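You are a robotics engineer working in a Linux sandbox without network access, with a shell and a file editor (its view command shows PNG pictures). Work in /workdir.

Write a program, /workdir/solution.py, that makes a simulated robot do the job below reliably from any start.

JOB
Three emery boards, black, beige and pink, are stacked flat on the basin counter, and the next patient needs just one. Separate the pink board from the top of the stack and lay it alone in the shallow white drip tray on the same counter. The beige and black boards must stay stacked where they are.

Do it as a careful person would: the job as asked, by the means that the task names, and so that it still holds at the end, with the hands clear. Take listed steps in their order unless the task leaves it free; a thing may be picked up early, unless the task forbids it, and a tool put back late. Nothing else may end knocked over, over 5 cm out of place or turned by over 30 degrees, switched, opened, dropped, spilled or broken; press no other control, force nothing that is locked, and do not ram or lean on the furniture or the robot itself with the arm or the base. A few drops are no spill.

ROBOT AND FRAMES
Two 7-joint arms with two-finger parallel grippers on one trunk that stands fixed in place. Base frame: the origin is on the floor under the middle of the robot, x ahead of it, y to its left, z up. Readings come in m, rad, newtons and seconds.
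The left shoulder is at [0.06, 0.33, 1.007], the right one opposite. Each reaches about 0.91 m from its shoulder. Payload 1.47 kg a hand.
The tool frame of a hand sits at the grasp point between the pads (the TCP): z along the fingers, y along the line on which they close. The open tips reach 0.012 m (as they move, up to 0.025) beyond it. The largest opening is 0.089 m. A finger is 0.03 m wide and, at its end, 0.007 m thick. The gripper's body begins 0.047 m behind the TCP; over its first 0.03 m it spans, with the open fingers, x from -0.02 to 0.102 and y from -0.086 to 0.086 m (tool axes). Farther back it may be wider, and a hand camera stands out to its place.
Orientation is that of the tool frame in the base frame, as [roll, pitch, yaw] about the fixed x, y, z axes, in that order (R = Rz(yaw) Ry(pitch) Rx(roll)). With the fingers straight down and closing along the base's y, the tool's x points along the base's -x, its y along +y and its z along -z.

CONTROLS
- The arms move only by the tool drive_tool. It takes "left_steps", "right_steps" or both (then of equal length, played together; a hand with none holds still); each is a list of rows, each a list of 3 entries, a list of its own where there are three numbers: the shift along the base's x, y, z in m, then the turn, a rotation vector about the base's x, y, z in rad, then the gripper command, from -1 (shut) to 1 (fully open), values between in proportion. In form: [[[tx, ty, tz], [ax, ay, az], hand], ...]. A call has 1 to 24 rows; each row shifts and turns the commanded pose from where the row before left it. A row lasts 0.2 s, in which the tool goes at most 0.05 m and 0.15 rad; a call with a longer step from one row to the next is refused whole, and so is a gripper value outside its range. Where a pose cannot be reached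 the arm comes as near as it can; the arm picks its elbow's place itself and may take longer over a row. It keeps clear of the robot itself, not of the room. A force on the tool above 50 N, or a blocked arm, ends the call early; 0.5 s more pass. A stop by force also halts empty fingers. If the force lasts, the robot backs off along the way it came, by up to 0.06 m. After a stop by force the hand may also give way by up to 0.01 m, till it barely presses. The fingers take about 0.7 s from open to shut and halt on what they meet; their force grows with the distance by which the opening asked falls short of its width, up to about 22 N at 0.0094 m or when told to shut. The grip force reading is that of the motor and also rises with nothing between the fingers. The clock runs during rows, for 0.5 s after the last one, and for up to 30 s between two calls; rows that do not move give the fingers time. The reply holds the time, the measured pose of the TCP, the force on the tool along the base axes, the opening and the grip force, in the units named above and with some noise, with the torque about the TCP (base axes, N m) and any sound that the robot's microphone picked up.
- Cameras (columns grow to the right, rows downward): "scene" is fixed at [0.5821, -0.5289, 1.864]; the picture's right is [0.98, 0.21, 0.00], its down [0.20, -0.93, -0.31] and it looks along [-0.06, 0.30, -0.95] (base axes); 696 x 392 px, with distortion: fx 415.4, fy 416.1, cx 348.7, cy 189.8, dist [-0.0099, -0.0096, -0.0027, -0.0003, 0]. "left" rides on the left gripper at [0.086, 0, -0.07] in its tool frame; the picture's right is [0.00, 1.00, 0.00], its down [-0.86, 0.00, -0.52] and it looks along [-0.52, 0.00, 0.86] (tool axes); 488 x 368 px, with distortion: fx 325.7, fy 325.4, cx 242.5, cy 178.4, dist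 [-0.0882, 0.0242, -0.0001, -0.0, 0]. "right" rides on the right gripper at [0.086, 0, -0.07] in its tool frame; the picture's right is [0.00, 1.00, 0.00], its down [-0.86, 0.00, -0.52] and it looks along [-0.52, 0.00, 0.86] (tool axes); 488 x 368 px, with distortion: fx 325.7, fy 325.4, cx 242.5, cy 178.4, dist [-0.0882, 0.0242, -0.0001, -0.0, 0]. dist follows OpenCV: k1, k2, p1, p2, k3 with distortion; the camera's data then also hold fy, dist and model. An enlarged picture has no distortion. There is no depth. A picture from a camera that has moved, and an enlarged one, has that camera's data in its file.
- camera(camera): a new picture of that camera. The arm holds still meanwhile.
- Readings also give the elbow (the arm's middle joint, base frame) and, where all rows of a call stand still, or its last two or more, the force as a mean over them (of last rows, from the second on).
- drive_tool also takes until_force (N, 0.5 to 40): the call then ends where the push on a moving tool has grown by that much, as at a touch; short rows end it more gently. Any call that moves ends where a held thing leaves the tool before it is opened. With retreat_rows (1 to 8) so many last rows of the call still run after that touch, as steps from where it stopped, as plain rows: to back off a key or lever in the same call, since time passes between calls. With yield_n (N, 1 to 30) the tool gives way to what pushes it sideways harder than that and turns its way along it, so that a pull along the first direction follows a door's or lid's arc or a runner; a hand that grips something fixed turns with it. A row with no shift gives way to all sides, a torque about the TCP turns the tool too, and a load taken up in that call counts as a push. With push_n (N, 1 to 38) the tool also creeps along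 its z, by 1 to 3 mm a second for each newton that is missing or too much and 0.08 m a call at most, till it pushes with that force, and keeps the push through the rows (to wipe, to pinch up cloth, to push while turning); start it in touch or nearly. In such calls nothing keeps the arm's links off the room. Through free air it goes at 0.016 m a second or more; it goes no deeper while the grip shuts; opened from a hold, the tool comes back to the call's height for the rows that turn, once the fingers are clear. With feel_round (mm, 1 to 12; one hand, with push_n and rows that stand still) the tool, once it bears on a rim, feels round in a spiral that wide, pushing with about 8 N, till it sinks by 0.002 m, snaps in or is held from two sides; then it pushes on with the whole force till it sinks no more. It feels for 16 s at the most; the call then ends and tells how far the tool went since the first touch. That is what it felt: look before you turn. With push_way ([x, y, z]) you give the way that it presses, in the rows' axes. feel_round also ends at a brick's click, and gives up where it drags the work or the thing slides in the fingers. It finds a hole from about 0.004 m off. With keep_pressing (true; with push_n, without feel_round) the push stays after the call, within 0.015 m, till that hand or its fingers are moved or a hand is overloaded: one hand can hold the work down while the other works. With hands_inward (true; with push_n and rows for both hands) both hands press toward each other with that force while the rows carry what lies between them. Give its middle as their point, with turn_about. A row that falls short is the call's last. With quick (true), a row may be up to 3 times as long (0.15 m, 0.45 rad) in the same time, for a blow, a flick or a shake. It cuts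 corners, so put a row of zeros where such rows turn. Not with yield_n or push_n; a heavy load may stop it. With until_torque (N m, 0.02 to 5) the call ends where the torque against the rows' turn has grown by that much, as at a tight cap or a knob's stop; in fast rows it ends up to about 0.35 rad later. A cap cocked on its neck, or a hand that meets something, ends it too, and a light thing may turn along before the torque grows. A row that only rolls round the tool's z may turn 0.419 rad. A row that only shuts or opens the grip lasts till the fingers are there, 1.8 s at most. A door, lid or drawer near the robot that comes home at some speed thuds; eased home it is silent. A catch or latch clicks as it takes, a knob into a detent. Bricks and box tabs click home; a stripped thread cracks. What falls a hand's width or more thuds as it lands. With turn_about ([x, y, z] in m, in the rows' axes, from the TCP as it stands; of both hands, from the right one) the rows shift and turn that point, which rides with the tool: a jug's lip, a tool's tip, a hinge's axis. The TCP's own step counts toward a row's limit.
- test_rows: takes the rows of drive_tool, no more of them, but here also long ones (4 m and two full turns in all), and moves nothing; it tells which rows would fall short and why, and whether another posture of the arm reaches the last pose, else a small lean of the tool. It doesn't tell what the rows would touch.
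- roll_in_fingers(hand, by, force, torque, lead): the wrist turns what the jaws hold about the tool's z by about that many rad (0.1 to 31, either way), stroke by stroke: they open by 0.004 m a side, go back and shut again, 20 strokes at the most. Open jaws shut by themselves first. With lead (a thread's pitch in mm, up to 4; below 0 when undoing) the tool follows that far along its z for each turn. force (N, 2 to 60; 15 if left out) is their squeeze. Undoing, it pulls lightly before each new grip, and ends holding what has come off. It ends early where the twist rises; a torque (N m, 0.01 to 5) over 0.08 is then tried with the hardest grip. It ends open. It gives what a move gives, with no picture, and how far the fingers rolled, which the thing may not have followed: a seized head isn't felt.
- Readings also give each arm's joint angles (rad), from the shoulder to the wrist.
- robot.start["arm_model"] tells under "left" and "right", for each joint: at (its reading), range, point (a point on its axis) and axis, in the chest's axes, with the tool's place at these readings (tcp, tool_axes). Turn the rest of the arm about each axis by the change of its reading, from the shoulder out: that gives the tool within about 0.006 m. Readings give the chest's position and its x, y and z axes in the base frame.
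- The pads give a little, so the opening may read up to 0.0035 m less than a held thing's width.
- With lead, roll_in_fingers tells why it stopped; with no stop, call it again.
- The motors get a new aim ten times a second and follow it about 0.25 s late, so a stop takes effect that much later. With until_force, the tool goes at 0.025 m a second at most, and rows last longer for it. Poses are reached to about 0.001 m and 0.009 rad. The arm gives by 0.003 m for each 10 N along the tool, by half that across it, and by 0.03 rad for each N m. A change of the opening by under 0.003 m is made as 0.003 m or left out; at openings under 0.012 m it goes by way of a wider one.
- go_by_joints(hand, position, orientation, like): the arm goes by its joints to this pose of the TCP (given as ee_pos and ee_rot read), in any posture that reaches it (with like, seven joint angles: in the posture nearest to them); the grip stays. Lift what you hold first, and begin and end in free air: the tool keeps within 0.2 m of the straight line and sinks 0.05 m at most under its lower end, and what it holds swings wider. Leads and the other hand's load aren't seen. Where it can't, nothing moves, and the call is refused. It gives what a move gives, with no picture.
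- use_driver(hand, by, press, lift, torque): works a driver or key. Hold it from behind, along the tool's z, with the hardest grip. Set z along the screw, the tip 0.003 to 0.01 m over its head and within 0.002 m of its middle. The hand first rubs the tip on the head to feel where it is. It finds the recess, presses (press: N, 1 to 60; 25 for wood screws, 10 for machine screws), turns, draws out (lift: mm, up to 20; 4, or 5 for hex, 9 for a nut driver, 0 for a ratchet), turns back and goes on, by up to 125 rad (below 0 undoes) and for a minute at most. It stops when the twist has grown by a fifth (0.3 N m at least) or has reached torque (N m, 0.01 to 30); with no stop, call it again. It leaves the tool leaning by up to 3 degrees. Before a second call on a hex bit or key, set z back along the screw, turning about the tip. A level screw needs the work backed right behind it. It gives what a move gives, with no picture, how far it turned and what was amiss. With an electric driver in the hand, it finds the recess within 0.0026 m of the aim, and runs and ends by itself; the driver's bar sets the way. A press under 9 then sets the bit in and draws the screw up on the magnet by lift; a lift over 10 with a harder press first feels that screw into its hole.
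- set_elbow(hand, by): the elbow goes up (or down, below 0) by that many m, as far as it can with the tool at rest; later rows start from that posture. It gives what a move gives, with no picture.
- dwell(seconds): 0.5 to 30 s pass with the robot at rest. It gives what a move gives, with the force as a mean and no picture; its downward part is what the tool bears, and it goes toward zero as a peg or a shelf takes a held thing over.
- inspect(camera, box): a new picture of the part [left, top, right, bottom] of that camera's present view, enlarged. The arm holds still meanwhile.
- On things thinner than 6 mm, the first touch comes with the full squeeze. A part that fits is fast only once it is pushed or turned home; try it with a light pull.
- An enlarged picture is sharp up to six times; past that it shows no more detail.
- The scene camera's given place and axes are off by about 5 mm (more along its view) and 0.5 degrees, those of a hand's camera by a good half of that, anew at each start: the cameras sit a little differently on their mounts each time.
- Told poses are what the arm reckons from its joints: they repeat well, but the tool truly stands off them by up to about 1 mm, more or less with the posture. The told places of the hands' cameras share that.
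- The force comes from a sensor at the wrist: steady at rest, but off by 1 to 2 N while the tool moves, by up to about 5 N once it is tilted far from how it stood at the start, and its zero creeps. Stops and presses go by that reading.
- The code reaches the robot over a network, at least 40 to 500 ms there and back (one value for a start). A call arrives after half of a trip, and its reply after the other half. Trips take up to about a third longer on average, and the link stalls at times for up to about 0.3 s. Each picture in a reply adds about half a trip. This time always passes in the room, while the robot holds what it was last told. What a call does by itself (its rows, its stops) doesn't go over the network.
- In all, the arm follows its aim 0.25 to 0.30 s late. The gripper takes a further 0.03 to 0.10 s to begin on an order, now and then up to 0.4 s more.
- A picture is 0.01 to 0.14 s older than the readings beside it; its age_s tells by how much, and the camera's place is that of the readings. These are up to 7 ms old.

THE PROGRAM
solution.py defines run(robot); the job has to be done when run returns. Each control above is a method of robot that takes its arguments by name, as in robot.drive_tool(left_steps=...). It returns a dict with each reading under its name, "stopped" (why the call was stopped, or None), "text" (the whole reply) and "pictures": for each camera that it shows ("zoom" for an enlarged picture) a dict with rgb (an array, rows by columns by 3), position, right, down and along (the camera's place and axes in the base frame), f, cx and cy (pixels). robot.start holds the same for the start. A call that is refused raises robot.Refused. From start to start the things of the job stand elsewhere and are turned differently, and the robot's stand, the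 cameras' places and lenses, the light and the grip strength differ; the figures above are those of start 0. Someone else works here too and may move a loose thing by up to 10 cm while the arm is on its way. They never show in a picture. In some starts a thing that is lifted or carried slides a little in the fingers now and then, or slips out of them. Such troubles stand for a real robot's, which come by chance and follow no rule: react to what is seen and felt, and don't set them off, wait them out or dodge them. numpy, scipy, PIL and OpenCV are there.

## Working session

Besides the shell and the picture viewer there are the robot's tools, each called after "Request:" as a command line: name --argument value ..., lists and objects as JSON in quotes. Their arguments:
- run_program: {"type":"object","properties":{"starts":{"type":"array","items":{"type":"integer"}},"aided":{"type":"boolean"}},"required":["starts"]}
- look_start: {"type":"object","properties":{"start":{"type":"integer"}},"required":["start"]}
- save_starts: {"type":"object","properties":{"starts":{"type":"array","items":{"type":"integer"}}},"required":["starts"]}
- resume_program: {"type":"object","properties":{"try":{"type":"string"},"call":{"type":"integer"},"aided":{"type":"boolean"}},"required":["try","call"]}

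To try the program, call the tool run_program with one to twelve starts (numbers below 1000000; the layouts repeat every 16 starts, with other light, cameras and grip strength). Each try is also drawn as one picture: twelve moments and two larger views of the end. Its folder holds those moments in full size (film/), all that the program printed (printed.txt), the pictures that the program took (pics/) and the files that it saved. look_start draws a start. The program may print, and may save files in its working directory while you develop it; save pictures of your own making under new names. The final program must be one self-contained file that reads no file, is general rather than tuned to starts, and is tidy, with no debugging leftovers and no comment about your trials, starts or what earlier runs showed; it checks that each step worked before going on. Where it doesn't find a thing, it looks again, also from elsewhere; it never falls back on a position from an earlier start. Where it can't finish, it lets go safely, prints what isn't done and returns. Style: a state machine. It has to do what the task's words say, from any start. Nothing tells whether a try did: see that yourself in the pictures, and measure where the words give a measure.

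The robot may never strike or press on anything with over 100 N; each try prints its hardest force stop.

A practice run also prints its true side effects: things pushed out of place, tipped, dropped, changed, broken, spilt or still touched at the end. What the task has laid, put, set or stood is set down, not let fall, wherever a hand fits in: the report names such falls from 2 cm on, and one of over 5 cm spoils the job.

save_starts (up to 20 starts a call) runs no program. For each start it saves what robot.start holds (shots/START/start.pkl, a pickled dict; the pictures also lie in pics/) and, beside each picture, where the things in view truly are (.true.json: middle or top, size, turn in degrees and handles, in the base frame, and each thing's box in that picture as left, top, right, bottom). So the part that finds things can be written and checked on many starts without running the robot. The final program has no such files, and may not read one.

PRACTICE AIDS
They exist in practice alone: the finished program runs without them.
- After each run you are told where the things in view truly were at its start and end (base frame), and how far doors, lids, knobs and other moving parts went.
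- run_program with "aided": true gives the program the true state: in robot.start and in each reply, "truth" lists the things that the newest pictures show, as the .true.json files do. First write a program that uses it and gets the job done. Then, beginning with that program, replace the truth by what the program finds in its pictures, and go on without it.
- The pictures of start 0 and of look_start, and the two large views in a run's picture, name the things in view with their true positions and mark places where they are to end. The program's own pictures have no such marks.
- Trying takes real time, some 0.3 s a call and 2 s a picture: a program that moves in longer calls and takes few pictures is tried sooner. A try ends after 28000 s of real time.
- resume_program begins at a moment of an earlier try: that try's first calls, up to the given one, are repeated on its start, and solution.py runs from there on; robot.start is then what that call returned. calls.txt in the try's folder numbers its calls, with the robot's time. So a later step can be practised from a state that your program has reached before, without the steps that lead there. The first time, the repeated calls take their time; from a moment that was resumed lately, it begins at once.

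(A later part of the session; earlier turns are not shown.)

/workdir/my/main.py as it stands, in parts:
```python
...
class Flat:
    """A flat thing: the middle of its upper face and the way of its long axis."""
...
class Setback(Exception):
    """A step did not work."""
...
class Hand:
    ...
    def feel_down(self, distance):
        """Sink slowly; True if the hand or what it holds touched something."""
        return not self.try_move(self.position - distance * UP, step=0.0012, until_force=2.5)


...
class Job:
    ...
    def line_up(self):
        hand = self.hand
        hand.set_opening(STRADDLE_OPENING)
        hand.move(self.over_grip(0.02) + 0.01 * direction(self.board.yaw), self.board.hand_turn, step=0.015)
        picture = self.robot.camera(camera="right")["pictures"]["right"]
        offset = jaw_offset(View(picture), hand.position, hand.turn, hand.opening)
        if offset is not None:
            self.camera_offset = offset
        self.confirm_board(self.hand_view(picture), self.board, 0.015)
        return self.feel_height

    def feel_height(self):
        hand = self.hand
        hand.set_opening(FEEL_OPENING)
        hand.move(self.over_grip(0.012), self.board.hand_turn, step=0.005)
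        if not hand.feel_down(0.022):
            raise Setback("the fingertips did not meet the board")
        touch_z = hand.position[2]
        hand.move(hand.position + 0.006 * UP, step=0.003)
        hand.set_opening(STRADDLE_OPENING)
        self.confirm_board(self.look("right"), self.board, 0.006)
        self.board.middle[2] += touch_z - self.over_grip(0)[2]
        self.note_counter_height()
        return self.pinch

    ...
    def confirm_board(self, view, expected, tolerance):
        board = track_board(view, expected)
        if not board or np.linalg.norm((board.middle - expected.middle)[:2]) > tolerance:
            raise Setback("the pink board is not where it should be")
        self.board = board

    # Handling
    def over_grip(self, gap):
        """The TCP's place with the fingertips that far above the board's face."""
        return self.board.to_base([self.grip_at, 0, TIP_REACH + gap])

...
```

```bash
cd /workdir && for s in 2 6 7; do echo == $s; grep -v '^ *$' runs/009_start$s/printed.txt | cut -c1-190; done | head -170
```

```text
== 2
1 make_room  2.4 [0.2898, -0.2636, 1.2257] [-180.    -0.1 -180. ] F [-0.2, 0.1, -0.2] o 0.0888 0.0 el -0.4371 j -2.609 
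2 survey PIC scene [('emer', [0.61, -0.16, 0.941], -90.0, 0), ('emer', [0.61, -0.145, 0.937], -90.0, 0)]
      find_board F([ 0.6145 -0.156   0.9438] y-90.4 p-0.9)
3 approach JOINTS 7.8 [0.6144, -0.2038, 1.1038] [-179.9    0.   -90.2] F [-0.1, -0.1, -0.2] o 0.0888 0.0 el -0.1969 j [-2.16 -0.68  1.81  1.14  0.67  1.76  1.44] 
4 approach PIC right [('emer', [0.61, -0.16, 0.941], -90.0, 0), ('emer', [0.61, -0.145, 0.937], -90.0, 0), ('emer', [0.61, -0.13, 0.932], -90.0, 0), ('drip', [0.723, -0.429, 0.934], -1.0, 0)
      find_board F([ 0.6098 -0.1569  0.9365] y-90.5 p-0.3)
5 approach  9.0 [0.609, -0.1878, 1.0369] [180.    0.  -90.8] F [-0.3, 0.0, 0.1] o 0.0888 0.1 el -0.169 j 1.422 
6 approach PIC right [('emer', [0.61, -0.16, 0.941], -90.0, 0), ('emer', [0.61, -0.145, 0.937], -90.0, 0), ('emer', [0.61, -0.13, 0.932], -90.0, 0), ('drip', [0.723, -0.429, 0.934], -1.0, 0)
      find_board F([ 0.6097 -0.1565  0.9355] y-90.4 p0.5)
      cover 0.03179650387919794
      find_tray (F([ 0.7217 -0.4305  0.9303] y178.0 p0.0), np.float64(0.7877210899296458))
7 line_up  13.1 [0.609, -0.1873, 1.0365] [179.9   0.  -90.8] F [-0.1, 0.1, -0.1] o 0.0319 0.0 el -0.169 j 1.422 
8 line_up  14.5 [0.6098, -0.1666, 0.9802] [-179.8    0.4  -90.3] F [-0.1, -0.3, -0.2] o 0.0319 0.1 el -0.15 j 1.408 
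9 line_up PIC right [('emer', [0.61, -0.16, 0.941], -90.0, 0), ('emer', [0.61, -0.145, 0.937], -90.0, 0), ('emer', [0.61, -0.13, 0.932], -90.0, 0), ('drip', [0.723, -0.429, 0.934], -1.0, 0)]
      jaw_offset -0.00020000000000001354
      track_board F([ 0.6091 -0.1567  0.9363] y-90.5 p0.4)
10 feel_height  16.1 [0.61, -0.1671, 0.9806] [-179.9    0.5  -90.3] F [-0.3, -0.1, 0.1] o 0.012 0.1 el -0.151 j 1.407 
11 feel_height  17.3 [0.6094, -0.157, 0.9732] [-179.9    0.5  -90.3] F [0.0, -0.1, 0.1] o 0.012 0.1 el -0.1472 j 1.421 
12 feel_height  19.3 [0.609, -0.1563, 0.9684] [-179.9    0.5  -90.3] F [-0.3, -0.1, 1.2] o 0.012 0.1 el -0.145 j 1.417 stopped in row 7 (right hand): the force on the tool changed by as much
13 feel_height  20.6 [0.6087, -0.1564, 0.9737] [-179.9    0.5  -90.3] F [-0.1, 0.1, -0.3] o 0.012 0.0 el -0.147 j 1.421 
14 feel_height  22.0 [0.6088, -0.1564, 0.9737] [-179.9    0.5  -90.3] F [-0.1, 0.0, -0.2] o 0.0319 0.0 el -0.147 j 1.421 
15 feel_height PIC right [('emer', [0.61, -0.16, 0.941], -90.0, 0), ('emer', [0.61, -0.145, 0.937], -90.0, 0), ('emer', [0.61, -0.13, 0.932], -90.0, 0), ('drip', [0.723, -0.429, 0.934], -1.0
      track_board F([ 0.6093 -0.1566  0.9368] y-90.5 p0.2)
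16 pinch  22.9 [0.6101, -0.1567, 0.9732] [179.7   0.3 -90.3] F [-0.1, -0.2, -0.2] o 0.0319 0.0 el -0.1471 j 1.422 
17 pinch  24.8 [0.609, -0.1566, 0.9647] [-180.    -0.2  -90.8] F [-0.2, -0.1, -0.1] o 0.0319 0.0 el -0.1431 j 1.428 
18 pinch  26.8 [0.6089, -0.1567, 0.9647] [-180.    -0.2  -90.8] F [-0.2, 0.0, -0.1] o 0.0199 16.0 el -0.1431 j 1.428 
19 lift  28.2 [0.6096, -0.1567, 0.9728] [179.8   0.3 -90.3] F [-0.1, -0.2, -0.2] o 0.0199 16.3 el -0.1461 j 1.421 
20 lift PIC right [('emer', [0.61, -0.16, 0.949], -90.0, 0), ('emer', [0.61, -0.145, 0.937], -90.0, 0), ('emer', [0.61, -0.13, 0.932], -90.0, 0), ('drip', [0.723, -0.429, 0.934], -1.0, 0)]
      track_board F([ 0.6087 -0.1566  0.9445] y-90.9 p0.8)
21 draw_off PIC scene [('emer', [0.61, -0.16, 0.949], -90.0, 0), ('emer', [0.61, -0.145, 0.937], -90.0, 0), ('emer', [0.61, -0.13, 0.932], -90.0, 0), ('drip', [0.723, -0.429, 0.934], -1.0, 0
      find_tray (F([ 0.7197 -0.4305  0.9382] y178.0 p0.0), np.float64(1.0454516722461098))
22 draw_off  33.6 [0.6111, -0.3888, 0.9723] [180.    0.  -90.7] F [-0.5, 0.0, 0.1] o 0.0199 16.4 el -0.2038 j 1.014 
23 draw_off PIC right [('emer', [0.611, -0.392, 0.949], -91.0, 0), ('drip', [0.723, -0.429, 0.934], -1.0, 0), ('emer', [0.61, -0.145, 0.937], -90.0, 0), ('emer', [0.61, -0.13, 0.932], -90.0,
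      track_board F([ 0.61   -0.3894  0.9467] y-91.2 p-1.0)
24 draw_off PIC scene [('emer', [0.611, -0.393, 0.949], -91.0, 0), ('drip', [0.723, -0.429, 0.934], -1.0, 0), ('emer', [0.61, -0.145, 0.937], -90.0, 0), ('emer', [0.61, -0.13, 0.932], -90.0,
      cover 1.012358043536122
      cover 0.007834798791768132
25 carry  38.5 [0.7191, -0.4304, 0.9721] [-179.8    0.   177.6] F [-0.1, -0.2, -0.1] o 0.0199 15.8 el -0.292 j 2.683 
26 carry PIC right [('emer', [0.716, -0.43, 0.949], 178.0, 0), ('drip', [0.723, -0.429, 0.934], -1.0, 0), ('emer', [0.61, -0.145, 0.937], -90.0, 0), ('emer', [0.61, -0.13, 0.932], -90.0, 0)]
      track_board F([ 0.7188 -0.4296  0.9445] y-182.8 p0.1)
27 carry PIC scene [('emer', [0.716, -0.43, 0.949], 178.0, 0), ('drip', [0.723, -0.429, 0.934], -1.0, 0), ('emer', [0.61, -0.145, 0.937], -90.0, 0), ('emer', [0.61, -0.13, 0.932], -90.0, 0)]
28 carry PIC right [('emer', [0.716, -0.43, 0.949], 178.0, 0), ('drip', [0.723, -0.429, 0.934], -1.0, 0), ('emer', [0.61, -0.145, 0.937], -90.0, 0), ('emer', [0.61, -0.13, 0.932], -90.0, 0)]
      find_tray (F([ 0.7197 -0.4305  0.9382] y178.0 p0.0), np.float64(0.7007679855695832))
29 lay  42.3 [0.7191, -0.4304, 0.9599] [-179.8   -0.1  177.7] F [0.1, -0.1, 0.7] o 0.0199 16.5 el -0.2858 j 2.667 stopped in row 12 (right hand): the force on the tool changed by as much as 
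30 lay  43.8 [0.719, -0.4305, 0.9599] [-179.8    0.   177.7] F [0.0, 0.0, 0.0] o 0.0323 0.1 el -0.285 j 2.667 
31 lay  45.2 [0.7196, -0.4309, 0.9744] [-179.8    0.   177.7] F [0.0, -0.3, -0.2] o 0.0323 0.0 el -0.2951 j 2.688 
32 lay  47.1 [0.6736, -0.4236, 1.0806] [-179.8    0.   177.7] F [-0.2, -0.2, -0.1] o 0.0323 0.1 el -0.297 j 2.69 
33 lay JOINTS 50.1 [0.2998, -0.28, 1.1897] [-179.8    0.1 -119.9] F [-0.1, 0.0, 0.0] o 0.0323 0.0 el -0.17 j [-0.86 -0.86  0.46  1.94  0.38  1.97  1.71] 
34 survey PIC scene [('emer', [0.716, -0.43, 0.936], 178.0, 0), ('emer', [0.61, -0.145, 0.937], -90.0, 0), ('emer', [0.61, -0.13, 0.932], -90.0, 0)]
      find_board F([ 0.7115 -0.4316  0.9387] y-182.4 p0.6)
      find_tray (F([ 0.7195 -0.4296  0.9382] y178.0 p0.0), np.float64(0.9763228215150406))
      room_in_tray 0.026013215896889343
      cover 0.9984433006450126
      cover 0.007834798791768132
Done: the pink board lies alone in the drip tray, the other two are still stacked.
.
== 6
1 make_room  2.4 [0.3746, -0.3203, 1.1973] [-179.9    0.  -180. ] F [0.1, 0.1, 0.0] o 0.0889 0.1 el -0.1969 j 2.738 
2 survey PIC scene [('emer', [0.56, -0.11, 0.941], -90.0, 0), ('drip', [0.654, -0.372, 0.934], -11.0, 0), ('emer', [0.56, -0.095, 0.937], -90.0, 0), ('emer', [0.56, -0.08, 0.932], -90.0, 0)]
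      find_board F([ 0.5594 -0.12    0.931 ] y-90.5 p-0.2)
3 approach JOINTS 5.0 [0.5593, -0.168, 1.091] [179.7  -0.1 -90.6] F [-0.1, -0.2, 0.0] o 0.0889 0.0 el -0.1821 j [-1.78 -0.57  1.66  1.44  0.57  1.64  1.52] 
4 approach PIC right [('emer', [0.56, -0.11, 0.941], -90.0, 0), ('emer', [0.56, -0.095, 0.937], -90.0, 0), ('emer', [0.56, -0.08, 0.932], -90.0, 0), ('drip', [0.654, -0.372, 0.934], -11.0, 0
      find_board F([ 0.5565 -0.1103  0.9422] y-89.6 p-0.5)
5 approach  6.5 [0.5565, -0.141, 1.0416] [-179.6    0.   -89.8] F [0.0, -0.2, -0.2] o 0.0889 0.1 el -0.1651 j 1.518 
6 approach PIC right [('emer', [0.56, -0.11, 0.941], -90.0, 0), ('emer', [0.56, -0.095, 0.937], -90.0, 0), ('emer', [0.56, -0.08, 0.932], -90.0, 0), ('drip', [0.654, -0.372, 0.934], -11.0, 0
      find_board F([ 0.5567 -0.1101  0.9425] y-89.6 p-0.6)
      cover 0.031686747898177756
      find_tray (F([ 0.6467 -0.3741  0.9373] y168.0 p0.0), np.float64(0.9142596803174585))
7 line_up  11.1 [0.5564, -0.1406, 1.0419] [-179.5    0.   -89.8] F [0.0, 0.0, 0.0] o 0.0319 0.0 el -0.1651 j 1.518 
8 line_up  12.7 [0.5568, -0.1198, 0.9878] [179.9  -0.4 -89.3] F [0.1, -0.1, 0.1] o 0.0319 0.0 el -0.147 j 1.511 
9 line_up PIC right [('emer', [0.56, -0.11, 0.941], -90.0, 0), ('emer', [0.56, -0.095, 0.937], -90.0, 0), ('emer', [0.56, -0.08, 0.932], -90.0, 0), ('drip', [0.654, -0.372, 0.934], -11.0, 0)
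      jaw_offset 0.0017999999999999822
      track_board F([ 0.5588 -0.1091  0.9413] y-89.7 p0.1)
10 feel_height  14.5 [0.5568, -0.1196, 0.9877] [179.9  -0.3 -89.3] F [0.1, -0.1, 0.1] o 0.0122 0.0 el -0.147 j 1.511 
11 feel_height  15.8 [0.5589, -0.1091, 0.9785] [179.9  -0.4 -89.8] F [-0.2, 0.1, -0.1] o 0.0122 0.1 el -0.142 j 1.531 
12 feel_height  19.0 [0.5589, -0.1091, 0.9678] [179.9  -0.3 -89.8] F [0.0, 0.2, 1.2] o 0.0122 0.0 el -0.139 j 1.522 stopped in row 12 (right hand): the force on the tool changed by as much a
13 feel_height  20.3 [0.5583, -0.1091, 0.9732] [179.9  -0.3 -89.8] F [0.1, 0.1, 0.0] o 0.0122 0.1 el -0.1401 j 1.525 
14 feel_height  21.8 [0.5586, -0.1088, 0.9742] [179.9  -0.3 -89.8] F [0.1, 0.0, -0.1] o 0.0319 0.0 el -0.1401 j 1.527 
15 feel_height PIC right [('emer', [0.56, -0.111, 0.941], -90.0, 0), ('emer', [0.56, -0.095, 0.937], -90.0, 0), ('emer', [0.56, -0.08, 0.932], -90.0, 0), ('drip', [0.654, -0.372, 0.934], -11
      track_board F([ 0.5584 -0.1095  0.9416] y-89.7 p0.1)
16 pinch  23.1 [0.5588, -0.1101, 0.9717] [179.9   0.4 -89.8] F [0.0, -0.1, 0.0] o 0.0319 0.0 el -0.142 j 1.518 
17 pinch  25.0 [0.5577, -0.1093, 0.9633] [-179.8    0.   -89.8] F [-0.1, 0.0, 0.1] o 0.0319 0.2 el -0.138 j 1.515 
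18 pinch  26.0 [0.5588, -0.11, 0.9644] [-179.8    0.   -89.8] F [0.2, 0.0, 0.1] o 0.0319 0.0 el -0.1392 j 1.515 
19 pinch  28.1 [0.5588, -0.1099, 0.9644] [-179.8    0.   -89.8] F [0.2, 0.1, 0.0] o 0.0201 16.9 el -0.1392 j 1.515 
20 lift  29.6 [0.5579, -0.1093, 0.9713] [179.5   0.  -89.3] F [0.1, -0.1, -0.3] o 0.0201 16.2 el -0.141 j 1.513 
21 lift PIC right [('emer', [0.558, -0.11, 0.948], -89.0, 1), ('emer', [0.56, -0.095, 0.937], -90.0, 0), ('emer', [0.56, -0.08, 0.932], -90.0, 0), ('drip', [0.654, -0.372, 0.934], -11.0, 0)]
      track_board F([ 0.5571 -0.1087  0.948 ] y-88.7 p0.2)
22 draw_off PIC scene [('emer', [0.558, -0.11, 0.948], -89.0, 1), ('emer', [0.56, -0.095, 0.937], -90.0, 0), ('emer', [0.56, -0.08, 0.932], -90.0, 0), ('drip', [0.654, -0.372, 0.934], -11.0,
      find_tray (F([ 0.6467 -0.3741  0.9376] y168.0 p0.0), np.float64(1.0515805442667099))
23 draw_off  35.2 [0.5621, -0.3376, 0.9712] [-179.6   -0.3  -88.8] F [0.1, 0.0, -0.4] o 0.0201 16.8 el -0.193 j 1.103 
24 draw_off PIC right [('emer', [0.563, -0.338, 0.948], -89.0, 0), ('drip', [0.654, -0.372, 0.934], -11.0, 0), ('emer', [0.56, -0.095, 0.937], -90.0, 0), ('emer', [0.56, -0.08, 0.932], -90.0
      track_board F([ 0.5616 -0.3369  0.9484] y-88.4 p-0.1)
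25 draw_off PIC scene [('emer', [0.563, -0.338, 0.948], -89.0, 0), ('drip', [0.654, -0.372, 0.934], -11.0, 0), ('emer', [0.56, -0.095, 0.937], -90.0, 0), ('emer', [0.56, -0.08, 0.932], -90.0
      cover 0.8326425948147618
      cover 0.003446041017561134
26 carry  41.0 [0.6462, -0.3752, 0.9718] [-179.9    0.2  172.7] F [-0.2, 0.1, -0.3] o 0.0201 16.5 el -0.191 j 2.67 
27 carry PIC right [('emer', [0.646, -0.374, 0.948], 173.0, 0), ('drip', [0.654, -0.372, 0.934], -11.0, 0), ('emer', [0.56, -0.095, 0.937], -90.0, 0), ('emer', [0.56, -0.08, 0.932], -90.0, 0
      track_board F([ 0.6466 -0.3737  0.9484] y-186.6 p0.2)
28 carry PIC scene [('emer', [0.646, -0.375, 0.949], 173.0, 0), ('drip', [0.654, -0.372, 0.934], -11.0, 0), ('emer', [0.56, -0.095, 0.937], -90.0, 0), ('emer', [0.56, -0.08, 0.932], -90.0, 0
29 carry PIC right [('emer', [0.646, -0.375, 0.949], 173.0, 0), ('drip', [0.654, -0.372, 0.934], -11.0, 0), ('emer', [0.56, -0.095, 0.937], -90.0, 0), ('emer', [0.56, -0.08, 0.932], -90.0, 0
      find_tray (F([ 0.6467 -0.3721  0.9376] y170.0 p0.0), np.float64(0.6215107284821327))
30 lay  45.6 [0.6461, -0.3746, 0.9598] [-179.9    0.2  172.9] F [0.0, 0.0, 0.5] o 0.0201 16.2 el -0.1869 j 2.66 stopped in row 13 (right hand): the force on the tool changed by as much as wa
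31 lay  47.1 [0.6461, -0.3746, 0.9598] [-179.9    0.2  172.9] F [-0.1, 0.0, 0.1] o 0.0323 0.1 el -0.1869 j 2.66 
32 lay  48.7 [0.6459, -0.375, 0.9745] [-179.9    0.2  172.8] F [0.1, 0.0, -0.1] o 0.0323 0.0 el -0.191 j 2.67 
33 lay  50.6 [0.6458, -0.374, 1.0797] [-179.9    0.2  172.9] F [0.1, -0.1, -0.1] o 0.0323 0.0 el -0.234 j 2.761 
34 lay JOINTS 53.3 [0.3, -0.2795, 1.1895] [ 180.     0.1 -120.2] F [0.0, 0.0, 0.1] o 0.0323 0.1 el -0.17 j [-0.86 -0.86  0.47  1.94  0.38  1.98  1.71] 
35 survey PIC scene [('emer', [0.646, -0.375, 0.936], 173.0, 0), ('emer', [0.56, -0.095, 0.937], -90.0, 0), ('emer', [0.56, -0.08, 0.932], -90.0, 0), ('drip', [0.654, -0.372, 0.934], -11.0, 
      find_board F([ 0.6409 -0.3765  0.938 ] y-187.4 p-0.1)
      find_tray (F([ 0.6469 -0.3745  0.9376] y168.0 p0.0), np.float64(0.9102770500457846))
      room_in_tray 0.028017602462256163
      cover 0.8034390826028602
      cover 0.002771920697560229
Done: the pink board lies alone in the drip tray, the other two are still stacked.
.
== 7
1 make_room  2.1 [0.391, -0.4039, 1.1722] [180.   0. 180.] F [0.3, 0.0, 0.0] o 0.0888 0.1 el -0.2019 j 2.541 
2 survey PIC scene [('emer', [0.66, -0.16, 0.941], -90.0, 0), ('drip', [0.75, -0.424, 0.934], 169.0, 0), ('emer', [0.66, -0.145, 0.937], -90.0, 0)]
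      find_board F([ 0.6529 -0.1747  0.9236] y-89.7 p0.0)
3 approach JOINTS 4.9 [0.6527, -0.2232, 1.0837] [-180.     0.1  -89.9] F [-0.1, -0.3, -0.1] o 0.0888 0.1 el -0.1959 j [-2.34 -0.94  1.58  0.96  1.03  1.91  1.33] 
4 approach PIC right [('emer', [0.66, -0.16, 0.941], -90.0, 0), ('emer', [0.66, -0.145, 0.937], -90.0, 0), ('emer', [0.66, -0.13, 0.932], -90.0, 0), ('drip', [0.75, -0.424, 0.934], 169.0, 0)
      find_board F([ 0.6641 -0.1601  0.9373] y-90.3 p0.4)
5 approach  6.4 [0.6644, -0.1899, 1.0371] [-180.     0.1  -90. ] F [-0.2, -0.2, 0.2] o 0.0888 0.0 el -0.1739 j 1.361 
6 approach PIC right [('emer', [0.66, -0.16, 0.941], -90.0, 0), ('emer', [0.66, -0.145, 0.937], -90.0, 0), ('emer', [0.66, -0.13, 0.932], -90.0, 0), ('drip', [0.75, -0.424, 0.934], 169.0, 0)
      find_board F([ 0.6637 -0.1607  0.9392] y-90.4 p-0.3)
      cover 0.03832001453816847
      find_tray (F([ 0.7537 -0.4267  0.934 ] y170.0 p0.0), np.float64(0.9724970391031421))
7 line_up  11.1 [0.6645, -0.1898, 1.0369] [-180.     0.1  -89.9] F [-0.1, -0.1, -0.2] o 0.032 0.2 el -0.1739 j 1.361 
8 line_up  12.7 [0.6627, -0.1978, 0.9846] [-179.8   -0.3  -90.4] F [0.1, 0.1, -0.1] o 0.032 0.0 el -0.148 j 1.293 
9 line_up PIC right [('emer', [0.66, -0.16, 0.941], -90.0, 0), ('emer', [0.66, -0.145, 0.937], -90.0, 0), ('emer', [0.66, -0.13, 0.932], -90.0, 0), ('drip', [0.75, -0.424, 0.934], 169.0, 0)]
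      jaw_offset -0.0016000000000000111
      track_board F([ 0.6619 -0.1611  0.9384] y-90.4 p0.8)
10 feel_height  14.5 [0.6628, -0.1982, 0.985] [-179.8   -0.4  -90.4] F [0.0, -0.1, -0.2] o 0.012 0.1 el -0.148 j 1.293 
11 feel_height  15.9 [0.6618, -0.1892, 0.9745] [-180.     0.5  -90.4] F [0.2, -0.3, -0.1] o 0.012 0.0 el -0.1439 j 1.3 
12 feel_height  18.3 [0.6618, -0.1888, 0.9685] [-180.     0.5  -90.4] F [0.1, 0.0, 1.0] o 0.012 0.1 el -0.142 j 1.297 stopped in row 8 (right hand): the force on the tool changed by as much 
13 feel_height  19.7 [0.6618, -0.1889, 0.9738] [-180.     0.5  -90.4] F [0.1, 0.1, -0.1] o 0.012 0.0 el -0.1439 j 1.3 
14 feel_height  21.2 [0.6618, -0.1889, 0.9739] [-180.     0.5  -90.4] F [0.0, 0.0, -0.1] o 0.032 0.0 el -0.1439 j 1.3 
15 feel_height PIC right [('emer', [0.66, -0.16, 0.941], -90.0, 0), ('emer', [0.66, -0.145, 0.937], -90.0, 0), ('emer', [0.66, -0.13, 0.932], -90.0, 0), ('drip', [0.75, -0.424, 0.934], 169.0
      track_board F([ 0.6617 -0.1602  0.9375] y-90.4 p1.1)
16 pinch  22.5 [0.6614, -0.1887, 0.9724] [179.8   1.2 -90.4] F [0.1, -0.3, 0.0] o 0.032 0.1 el -0.1451 j 1.299 
17 pinch  24.4 [0.6615, -0.1872, 0.9646] [179.8   1.2 -90.4] F [0.3, -0.1, 0.4] o 0.032 0.0 el -0.142 j 1.293 
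18 pinch  26.5 [0.6615, -0.1874, 0.9649] [179.8   1.2 -90.4] F [0.1, -0.2, 0.4] o 0.02 16.4 el -0.142 j 1.293 
19 lift  28.3 [0.6615, -0.1886, 0.9728] [-179.9    0.2  -90.4] F [0.0, -0.4, -0.5] o 0.02 16.1 el -0.143 j 1.302 
20 lift PIC right [('emer', [0.662, -0.161, 0.949], -90.0, 1), ('emer', [0.66, -0.145, 0.937], -90.0, 0), ('emer', [0.66, -0.13, 0.932], -90.0, 0), ('drip', [0.75, -0.424, 0.934], 169.0, 0)]
      track_board F([ 0.6631 -0.1624  0.948 ] y-90.5 p-0.0)
21 draw_off PIC scene [('emer', [0.662, -0.161, 0.949], -90.0, 1), ('emer', [0.66, -0.145, 0.937], -90.0, 0), ('emer', [0.66, -0.13, 0.932], -90.0, 0), ('drip', [0.75, -0.424, 0.934], 169.0,
      find_tray (F([ 0.7537 -0.4247  0.9389] y170.0 p0.0), np.float64(1.113179429185122))
22 draw_off  34.0 [0.6616, -0.4103, 0.9731] [-179.8   -0.2  -90.4] F [0.4, 0.1, -0.4] o 0.02 16.5 el -0.212 j 0.93 
23 draw_off PIC right [('emer', [0.662, -0.384, 0.948], -90.0, 1), ('drip', [0.75, -0.424, 0.934], 169.0, 0), ('emer', [0.66, -0.145, 0.937], -90.0, 0), ('emer', [0.66, -0.13, 0.932], -90.0,
      track_board F([ 0.6628 -0.3848  0.9472] y-90.5 p-0.7)
24 draw_off PIC scene [('emer', [0.662, -0.383, 0.948], -90.0, 1), ('drip', [0.75, -0.424, 0.934], 169.0, 0), ('emer', [0.66, -0.145, 0.937], -90.0, 0), ('emer', [0.66, -0.13, 0.932], -90.0,
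      cover 0.9185128423393311
      cover 0.03561538149636904
25 carry  39.8 [0.7255, -0.4214, 0.9731] [-179.9    0.1  172.7] F [-0.1, -0.4, -0.1] o 0.02 16.2 el -0.2961 j 2.782 
26 carry PIC right [('emer', [0.753, -0.425, 0.949], 173.0, 1), ('drip', [0.75, -0.424, 0.934], 169.0, 0), ('emer', [0.66, -0.145, 0.937], -90.0, 0), ('emer', [0.66, -0.13, 0.932], -90.0, 0)
      track_board F([ 0.7506 -0.4262  0.9466] y-187.4 p-1.2)
27 carry PIC scene [('emer', [0.753, -0.425, 0.949], 173.0, 1), ('drip', [0.75, -0.424, 0.934], 169.0, 0), ('emer', [0.66, -0.145, 0.937], -90.0, 0), ('emer', [0.66, -0.13, 0.932], -90.0, 0)
28 carry PIC right [('emer', [0.753, -0.425, 0.949], 173.0, 1), ('drip', [0.75, -0.424, 0.934], 169.0, 0), ('emer', [0.66, -0.145, 0.937], -90.0, 0), ('emer', [0.66, -0.13, 0.932], -90.0, 0)
      find_tray (F([ 0.7537 -0.4227  0.9389] y170.0 p0.0), np.float64(0.780251861720771))
29 lay  44.8 [0.7259, -0.4217, 0.9601] [180.    0.5 172.8] F [0.0, -0.1, 1.3] o 0.02 15.8 el -0.284 j 2.751 stopped in row 14 (right hand): the force on the tool changed by as much as was as
30 lay  46.3 [0.726, -0.4216, 0.9601] [-179.8    0.1  172.8] F [0.1, -0.3, 0.1] o 0.0324 0.0 el -0.2881 j 2.761 
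31 lay  47.8 [0.7253, -0.4217, 0.9753] [-179.8    0.1  172.8] F [0.2, -0.2, -0.2] o 0.0324 0.2 el -0.2981 j 2.782 
32 lay  49.8 [0.6749, -0.4147, 1.0805] [-179.8    0.1  172.8] F [0.3, -0.3, -0.2] o 0.0324 0.0 el -0.29 j 2.758 
33 lay JOINTS 52.9 [0.2997, -0.2803, 1.1894] [ 179.9    0.2 -120. ] F [0.1, -0.3, -0.1] o 0.0324 0.0 el -0.1713 j [-0.86 -0.85  0.46  1.94  0.38  1.98  1.71] 
34 survey PIC scene [('emer', [0.753, -0.425, 0.936], 173.0, 0)]
      find_board F([ 0.7585 -0.4255  0.9385] y-186.7 p0.5)
      find_tray (F([ 0.7525 -0.4235  0.9389] y170.0 p0.0), np.float64(1.004766694972052))
      room_in_tray 0.027310560861867502
      cover 0.8993477669163468
      cover 0.013084741780401529
```

View /workdir/runs/009_start2/film.png

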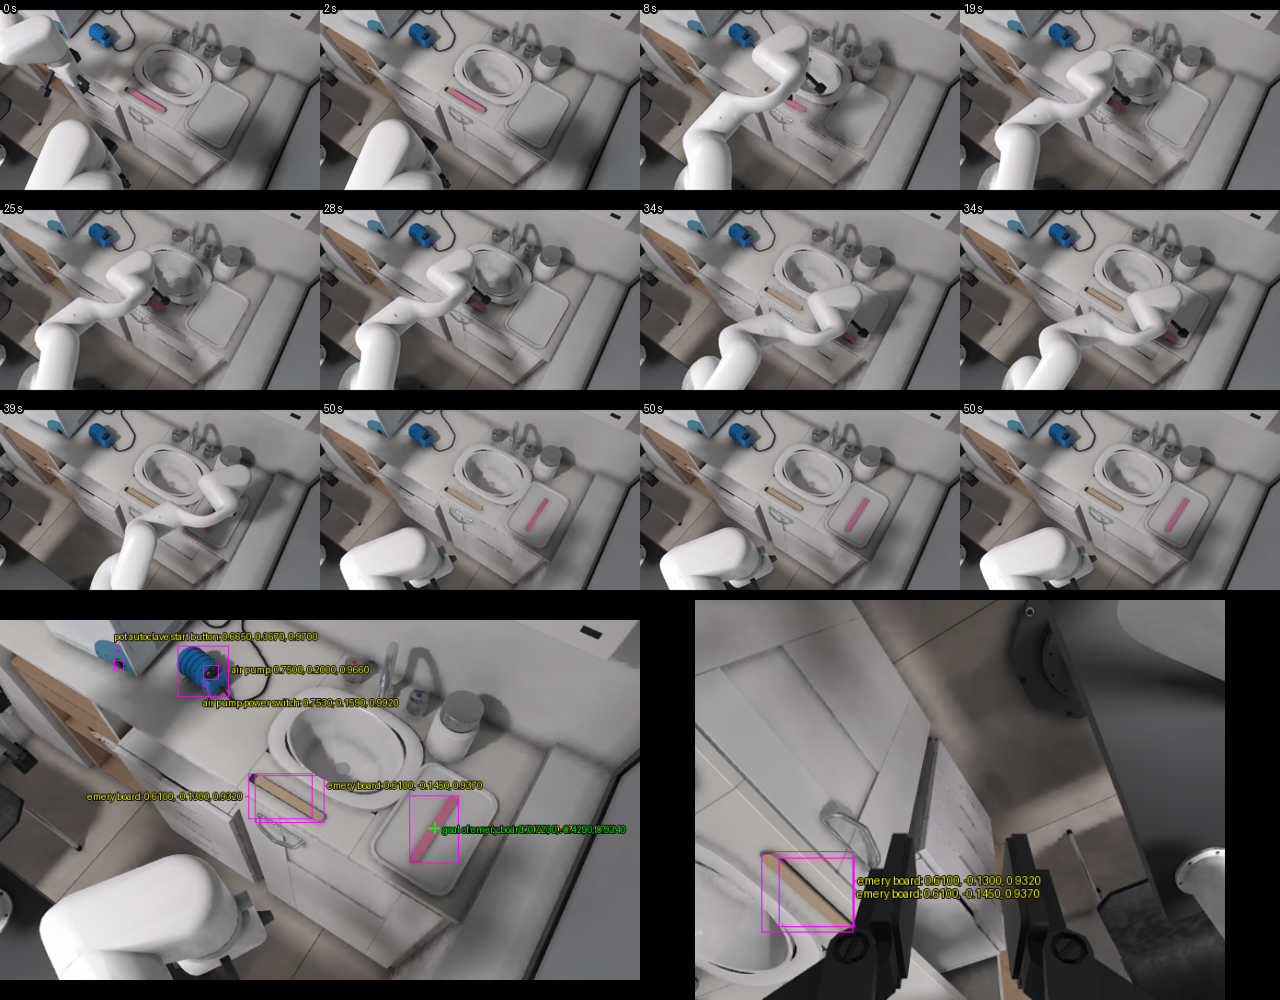

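```bash
cd /workdir/my && python3 - <<'EOF'
s=open('main.py').read()
s=s.replace("self.over_grip(0.02) +","self.over_grip(0.022) +").replace("self.over_grip(0.012)","self.over_grip(0.016)").replace("hand.feel_down(0.022)","hand.feel_down(0.028)")
s=s.replace('''            raise Setback("the pink board is not where it should be")
        self.board = board
''','''            raise Setback("the pink board is not where it should be")
        self.board = board if abs(board.pitch) > np.radians(1.5) else Flat(board.middle, board.yaw)
''')
open('main.py','w').write(s)
EOF
cat main.py dev_tail.py > ../solution.py
```

```text
(no output)
```

Request:
run_program --starts '[1,4,5,8,9,10,11,12,14,15]' --aided true

```text
start 1: the program ran to its end; ended at 51 s after 34 calls; force stops 0; side effects: none; picture: runs/010_start1/film.png
truly, at the start (base frame, m): emery board middle [0.66, -0.11, 0.941], turned -90.0 degrees; drip mat top [0.752, -0.387, 0.934], turned -1.0 degrees; drip tray middle [0.752, -0.387, 0.934], turned -1.0 degrees; emery board middle [0.66, -0.095, 0.937], turned -90.0 degrees; emery board middle [0.66, -0.08, 0.932], turned -90.0 degrees
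truly, at the end (base frame, m): emery board middle [0.753, -0.389, 0.936], turned 178.0 degrees; drip mat top [0.752, -0.387, 0.934], turned -1.0 degrees
truly, parts that move: cold tap turns from 0 (shut) to 120 (open) degrees: 0 at the start, 0 to 0 on the way, 0 at the end; hot tap turns from 0 (shut) to 120 (open) degrees: 0 at the start, 0 to 0 on the way, 0 at the end; air pump power switch turns from -10 (shut) to 10 (open) degrees: -10 at the start, -10 to -10 on the way, -10 at the end; towel dispenser cover turns from 0 (shut) to 92 (open) degrees: -0 at the start, -0 to -0 on the way, -0 at the end
3] y-181.9 p-0.2)
      find_tray (F([ 0.7524 -0.3888  0.9382] y178.0 p0.0), np.float64(1.0623121073610904))
      room_in_tray 0.031914781094374844
      cover 0.7587962117631442
      cover 0.0029782453478621215
Done: the pink board lies alone in the drip tray, the other two are still stacked.
.

start 4: the program ran to its end; ended at 61 s after 37 calls; force stops 0; side effects: none; picture: runs/010_start4/film.png
truly, at the start (base frame, m): emery board middle [0.61, -0.16, 0.941], turned -90.0 degrees; drip mat top [0.697, -0.455, 0.934], turned 4.0 degrees; drip tray middle [0.697, -0.455, 0.934], turned 4.0 degrees; emery board middle [0.61, -0.13, 0.932], turned -90.0 degrees; emery board middle [0.61, -0.145, 0.937], turned -90.0 degrees
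truly, at the end (base frame, m): emery board middle [0.693, -0.452, 0.936], turned -176.0 degrees; drip mat top [0.697, -0.455, 0.934], turned 4.0 degrees; emery board middle [0.61, -0.145, 0.937], turned -90.0 degrees; emery board middle [0.61, -0.13, 0.932], turned -90.0 degrees; pot autoclave start button middle [0.665, 0.367, 0.97], slid to -0.0 (shut 0.0, open 0.003)
truly, parts that move: pot autoclave start button slides from 0 (shut) to 3 (open) mm: -0 at the start, -0 to -0 on the way, -0 at the end; cold tap turns from 0 (shut) to 120 (open) degrees: 0 at the start, 0 to 0 on the way, 0 at the end; hot tap turns from 0 (shut) to 120 (open) degrees: 0 at the start, 0 to 0 on the way, 0 at the end; air pump power switch turns from -10 (shut) to 10 (open) degrees: -10 at the start, -10 to -10 on the way, -10 at the end; towel dispenser cover turns from 0 (shut) to 92 (open) degrees: -0 at the start, -0 to -0 on the way, -0 at the end
.9382] y-175.3 p-1.7)
      find_tray (F([ 0.6912 -0.4536  0.9382] y4.0 p0.0), np.float64(0.884876586242461))
      room_in_tray 0.03164851110481422
      cover 0.8732355763930204
      cover 0.0017179174121117772
Done: the pink board lies alone in the drip tray, the other two are still stacked.
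.

start 5: the program ran to its end; ended at 46 s after 34 calls; force stops 0; side effects: none; picture: runs/010_start5/film.png
truly, at the start (base frame, m): emery board middle [0.66, -0.11, 0.941], turned -90.0 degrees; drip mat top [0.731, -0.379, 0.934], turned -3.0 degrees; emery board middle [0.66, -0.08, 0.932], turned -90.0 degrees; emery board middle [0.66, -0.095, 0.937], turned -90.0 degrees
truly, at the end (base frame, m): emery board middle [0.73, -0.38, 0.936], turned 178.0 degrees; drip mat top [0.731, -0.379, 0.934], turned -3.0 degrees
truly, parts that move: air pump power switch turns from -10 (shut) to 10 (open) degrees: -10 at the start, -10 to -10 on the way, -10 at the end
426] y-181.7 p-0.1)
      find_tray (F([ 0.7324 -0.3812  0.9426] y178.0 p0.0), np.float64(1.0546815276650943))
      room_in_tray 0.03395438877600879
      cover 0.8700228490375892
      cover 0.006216892001154588
Done: the pink board lies alone in the drip tray, the other two are still stacked.
.

start 8: the program ran to its end; ended at 178 s after 116 calls; force stops 0; side effects: none; picture: runs/010_start8/film.png
truly, at the start (base frame, m): emery board middle [0.56, -0.16, 0.941], turned -90.0 degrees; drip mat top [0.646, -0.441, 0.934], turned -16.0 degrees; pot autoclave start button middle [0.615, 0.367, 0.97], slid to -0.0 (shut 0.0, open 0.003); drip tray middle [0.646, -0.441, 0.934], turned -16.0 degrees; emery board middle [0.56, -0.145, 0.937], turned -90.0 degrees; emery board middle [0.56, -0.13, 0.932], turned -90.0 degrees; pot autoclave middle [0.746, 0.456, 1.083], turned -86.0 degrees
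truly, at the end (base frame, m): emery board middle [0.645, -0.452, 0.936], turned 173.0 degrees; drip mat top [0.646, -0.441, 0.934], turned -16.0 degrees; pot autoclave start button middle [0.615, 0.367, 0.97], slid to -0.0 (shut 0.0, open 0.003); emery board middle [0.561, -0.144, 0.937], turned -89.0 degrees; emery board middle [0.56, -0.13, 0.932], turned -90.0 degrees; pot autoclave middle [0.746, 0.456, 1.083], turned -86.0 degrees
truly, parts that move: pot autoclave start button slides from 0 (shut) to 3 (open) mm: -0 at the start, -0 to -0 on the way, -0 at the end; air pump power switch turns from -10 (shut) to 10 (open) degrees: -10 at the start, -10 to -10 on the way, -10 at the end; towel dispenser cover turns from 0 (shut) to 92 (open) degrees: -0 at the start, -0 to -0 on the way, -0 at the end; hot tap turns from 0 (shut) to 120 (open) degrees: 0 at the start, 0 to 0 on the way, 0 at the end
373] y-187.1 p-0.2)
      find_tray (F([ 0.6449 -0.4426  0.9391] y164.0 p0.0), np.float64(1.021785474252639))
      room_in_tray 0.03017058618047001
      cover 0.8168068269845262
      cover 0.0025052421749148035
Done: the pink board lies alone in the drip tray, the other two are still stacked.
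.

start 9: the program ran to its end; ended at 120 s after 64 calls; force stops 0; side effects: none; picture: runs/010_start9/film.png
truly, at the start (base frame, m): emery board middle [0.56, -0.11, 0.941], turned -90.0 degrees; drip mat top [0.653, -0.383, 0.934], turned -6.0 degrees; drip tray middle [0.653, -0.383, 0.934], turned -6.0 degrees; pot autoclave start button middle [0.615, 0.417, 0.97], slid to -0.0 (shut 0.0, open 0.003); emery board middle [0.56, -0.095, 0.937], turned -90.0 degrees; emery board middle [0.56, -0.08, 0.932], turned -90.0 degrees; pot autoclave lid middle [0.744, 0.52, 1.247], turned to -0.0 degrees (shut 0.0, open 95.0); pot autoclave middle [0.746, 0.506, 1.083], turned -86.0 degrees; pot autoclave vent knob middle [0.745, 0.513, 1.302], turned to 0.0 degrees (shut 0.0, open 90.0)
truly, at the end (base frame, m): emery board middle [0.66, -0.385, 0.936], turned 175.0 degrees; drip mat top [0.653, -0.383, 0.934], turned -6.0 degrees; pot autoclave start button middle [0.615, 0.417, 0.97], slid to -0.0 (shut 0.0, open 0.003); emery board middle [0.56, -0.095, 0.937], turned -90.0 degrees; emery board middle [0.56, -0.08, 0.932], turned -90.0 degrees; pot autoclave lid middle [0.744, 0.52, 1.247], turned to -0.0 degrees (shut 0.0, open 95.0); pot autoclave middle [0.746, 0.506, 1.083], turned -86.0 degrees; pot autoclave vent knob middle [0.745, 0.513, 1.302], turned to 0.0 degrees (shut 0.0, open 90.0); drip tray middle [0.653, -0.383, 0.934], turned -6.0 degrees
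truly, parts that move: pot autoclave start button slides from 0 (shut) to 3 (open) mm: -0 at the start, -0 to -0 on the way, -0 at the end; pot autoclave lid turns from 0 (shut) to 95 (open) degrees: -0 at the start, -0 to -0 on the way, -0 at the end; pot autoclave vent knob turns from 0 (shut) to 90 (open) degrees: 0 at the start, 0 to 0 on the way, 0 at the end; pot autoclave latch turns from 0 (shut) to 90 (open) degrees: 0 at the start, 0 to 0 on the way, 0 at the end; cold tap turns from 0 (shut) to 120 (open) degrees: 0 at the start, 0 to 0 on the way, 0 at the end; hot tap turns from 0 (shut) to 120 (open) degrees: 0 at the start, 0 to 0 on the way, 0 at the end; air pump power switch turns from -10 (shut) to 10 (open) degrees: -10 at the start, -10 to -10 on the way, -10 at the end; towel dispenser cover turns from 0 (shut) to 92 (open) degrees: -0 at the start, -0 to -0 on the way, -0 at the end
9389] y-185.1 p0.5)
      find_tray (F([ 0.6574 -0.3879  0.9388] y174.0 p0.0), np.float64(0.9958103428647505))
      room_in_tray 0.02569645137412428
      cover 0.7704846289070736
      cover 9.15094651846651e-05
Done: the pink board lies alone in the drip tray, the other two are still stacked.
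.

start 10: the program ran to its end; ended at 51 s after 34 calls; force stops 0; side effects: none; picture: runs/010_start10/film.png
truly, at the start (base frame, m): emery board middle [0.61, -0.16, 0.941], turned -90.0 degrees; drip mat top [0.666, -0.418, 0.934], turned 2.0 degrees; emery board middle [0.61, -0.13, 0.932], turned -90.0 degrees; emery board middle [0.61, -0.145, 0.937], turned -90.0 degrees; drip tray middle [0.666, -0.418, 0.934], turned 2.0 degrees; air pump power switch middle [0.753, 0.159, 0.992], turned to -10.0 degrees (shut -10.0, open 10.0)
truly, at the end (base frame, m): emery board middle [0.667, -0.414, 0.936], turned -178.0 degrees; drip mat top [0.666, -0.418, 0.934], turned 2.0 degrees; pot autoclave start button middle [0.665, 0.367, 0.97], slid to -0.0 (shut 0.0, open 0.003); emery board middle [0.61, -0.145, 0.937], turned -90.0 degrees; emery board middle [0.61, -0.13, 0.932], turned -90.0 degrees
truly, parts that move: air pump power switch turns from -10 (shut) to 10 (open) degrees: -10 at the start, -10 to -10 on the way, -10 at the end; pot autoclave start button slides from 0 (shut) to 3 (open) mm: -0 at the start, -0 to -0 on the way, -0 at the end; towel dispenser cover turns from 0 (shut) to 92 (open) degrees: -0 at the start, -0 to -0 on the way, -0 at the end
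362] y-177.8 p-0.7)
      find_tray (F([ 0.6669 -0.4149  0.9381] y2.0 p0.0), np.float64(0.8916226193763191))
      room_in_tray 0.029839640424180285
      cover 0.882714277028225
      cover 0.00014378007447690393
Done: the pink board lies alone in the drip tray, the other two are still stacked.
.

start 11: the program ran to its end; ended at 48 s after 33 calls; force stops 0; side effects: none; picture: runs/010_start11/film.png
truly, at the start (base frame, m): emery board middle [0.61, -0.16, 0.941], turned -90.0 degrees; drip mat top [0.697, -0.445, 0.934], turned 2.0 degrees; pot autoclave start button middle [0.665, 0.367, 0.97], slid to -0.0 (shut 0.0, open 0.003); emery board middle [0.61, -0.145, 0.937], turned -90.0 degrees
truly, at the end (base frame, m): emery board middle [0.704, -0.455, 0.936], turned -178.0 degrees; drip mat top [0.697, -0.445, 0.934], turned 2.0 degrees; pot autoclave start button middle [0.665, 0.367, 0.97], slid to -0.0 (shut 0.0, open 0.003); emery board middle [0.61, -0.145, 0.937], turned -90.0 degrees; emery board middle [0.61, -0.13, 0.932], turned -90.0 degrees
truly, parts that move: pot autoclave start button slides from 0 (shut) to 3 (open) mm: -0 at the start, -0 to -0 on the way, -0 at the end; cold tap turns from 0 (shut) to 120 (open) degrees: 0 at the start, 0 to 0 on the way, 0 at the end; hot tap turns from 0 (shut) to 120 (open) degrees: 0 at the start, 0 to 0 on the way, 0 at the end; towel dispenser cover turns from 0 (shut) to 92 (open) degrees: -0 at the start, -0 to -0 on the way, -0 at the end
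938 ] y-176.9 p1.3)
      find_tray (F([ 0.697  -0.4545  0.9382] y2.0 p0.0), np.float64(0.7909658253081138))
      room_in_tray 0.026201677227842193
      cover 0.8260638459589097
      cover 0.0018576385953949096
Done: the pink board lies alone in the drip tray, the other two are still stacked.
.

start 12: the program ran to its end; ended at 54 s after 34 calls; force stops 0; side effects: none; picture: runs/010_start12/film.png
truly, at the start (base frame, m): emery board middle [0.61, -0.16, 0.941], turned -90.0 degrees; drip mat top [0.666, -0.422, 0.934], turned -2.0 degrees; emery board middle [0.61, -0.13, 0.932], turned -90.0 degrees; emery board middle [0.61, -0.145, 0.937], turned -90.0 degrees; air pump power switch middle [0.753, 0.159, 0.992], turned to -10.0 degrees (shut -10.0, open 10.0)
truly, at the end (base frame, m): emery board middle [0.666, -0.423, 0.936], turned 178.0 degrees; drip mat top [0.666, -0.422, 0.934], turned -2.0 degrees; emery board middle [0.61, -0.145, 0.937], turned -90.0 degrees; emery board middle [0.61, -0.13, 0.932], turned -90.0 degrees; air pump power switch middle [0.753, 0.159, 0.992], turned to -10.0 degrees (shut -10.0, open 10.0)
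truly, parts that move: air pump power switch turns from -10 (shut) to 10 (open) degrees: -10 at the start, -10 to -10 on the way, -10 at the end
9382] y-181.8 p0.4)
      find_tray (F([ 0.6606 -0.4242  0.9381] y178.0 p0.0), np.float64(0.8993476650734671))
      room_in_tray 0.031901504059760624
      cover 0.9103524463400686
      cover 0.05393103738609924
Done: the pink board lies alone in the drip tray, the other two are still stacked.
.

start 14: the program ran to its end; ended at 52 s after 34 calls; force stops 0; side effects: none; picture: runs/010_start14/film.png
truly, at the start (base frame, m): emery board middle [0.61, -0.11, 0.941], turned -90.0 degrees; drip mat top [0.698, -0.403, 0.934], turned -3.0 degrees; emery board middle [0.61, -0.08, 0.932], turned -90.0 degrees; emery board middle [0.61, -0.095, 0.937], turned -90.0 degrees; air pump middle [0.75, 0.25, 0.966], turned -98.0 degrees; drip tray middle [0.698, -0.403, 0.934], turned -3.0 degrees
truly, at the end (base frame, m): emery board middle [0.69, -0.401, 0.936], turned 178.0 degrees; drip mat top [0.698, -0.403, 0.934], turned -3.0 degrees; air pump middle [0.75, 0.25, 0.966], turned -98.0 degrees; emery board middle [0.61, -0.095, 0.937], turned -90.0 degrees
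378] y-182.0 p0.2)
      find_tray (F([ 0.6918 -0.4024  0.9383] y178.0 p0.0), np.float64(0.8800037602861762))
      room_in_tray 0.027929076066791344
      cover 0.8815760760075338
      cover 0.001586133720121424
Done: the pink board lies alone in the drip tray, the other two are still stacked.
.

start 15: the program ran to its end; ended at 49 s after 33 calls; force stops 0; side effects: none; picture: runs/010_start15/film.png
truly, at the start (base frame, m): emery board middle [0.66, -0.11, 0.941], turned -90.0 degrees; drip mat top [0.728, -0.415, 0.934], turned 176.0 degrees
truly, at the end (base frame, m): emery board middle [0.72, -0.413, 0.936], turned 176.0 degrees; drip mat top [0.728, -0.415, 0.934], turned 176.0 degrees
truly, parts that move: cold tap turns from 0 (shut) to 120 (open) degrees: 0 at the start, 0 to 0 on the way, 0 at the end; air pump power switch turns from -10 (shut) to 10 (open) degrees: -10 at the start, -10 to -10 on the way, -10 at the end
367] y-183.4 p1.2)
      find_tray (F([ 0.7205 -0.4131  0.9375] y176.0 p0.0), np.float64(1.111499862602244))
      room_in_tray 0.027802200423199665
      cover 0.8875506130255236
      cover 0.0012963460588363946
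Done: the pink board lies alone in the drip tray, the other two are still stacked.
.
```

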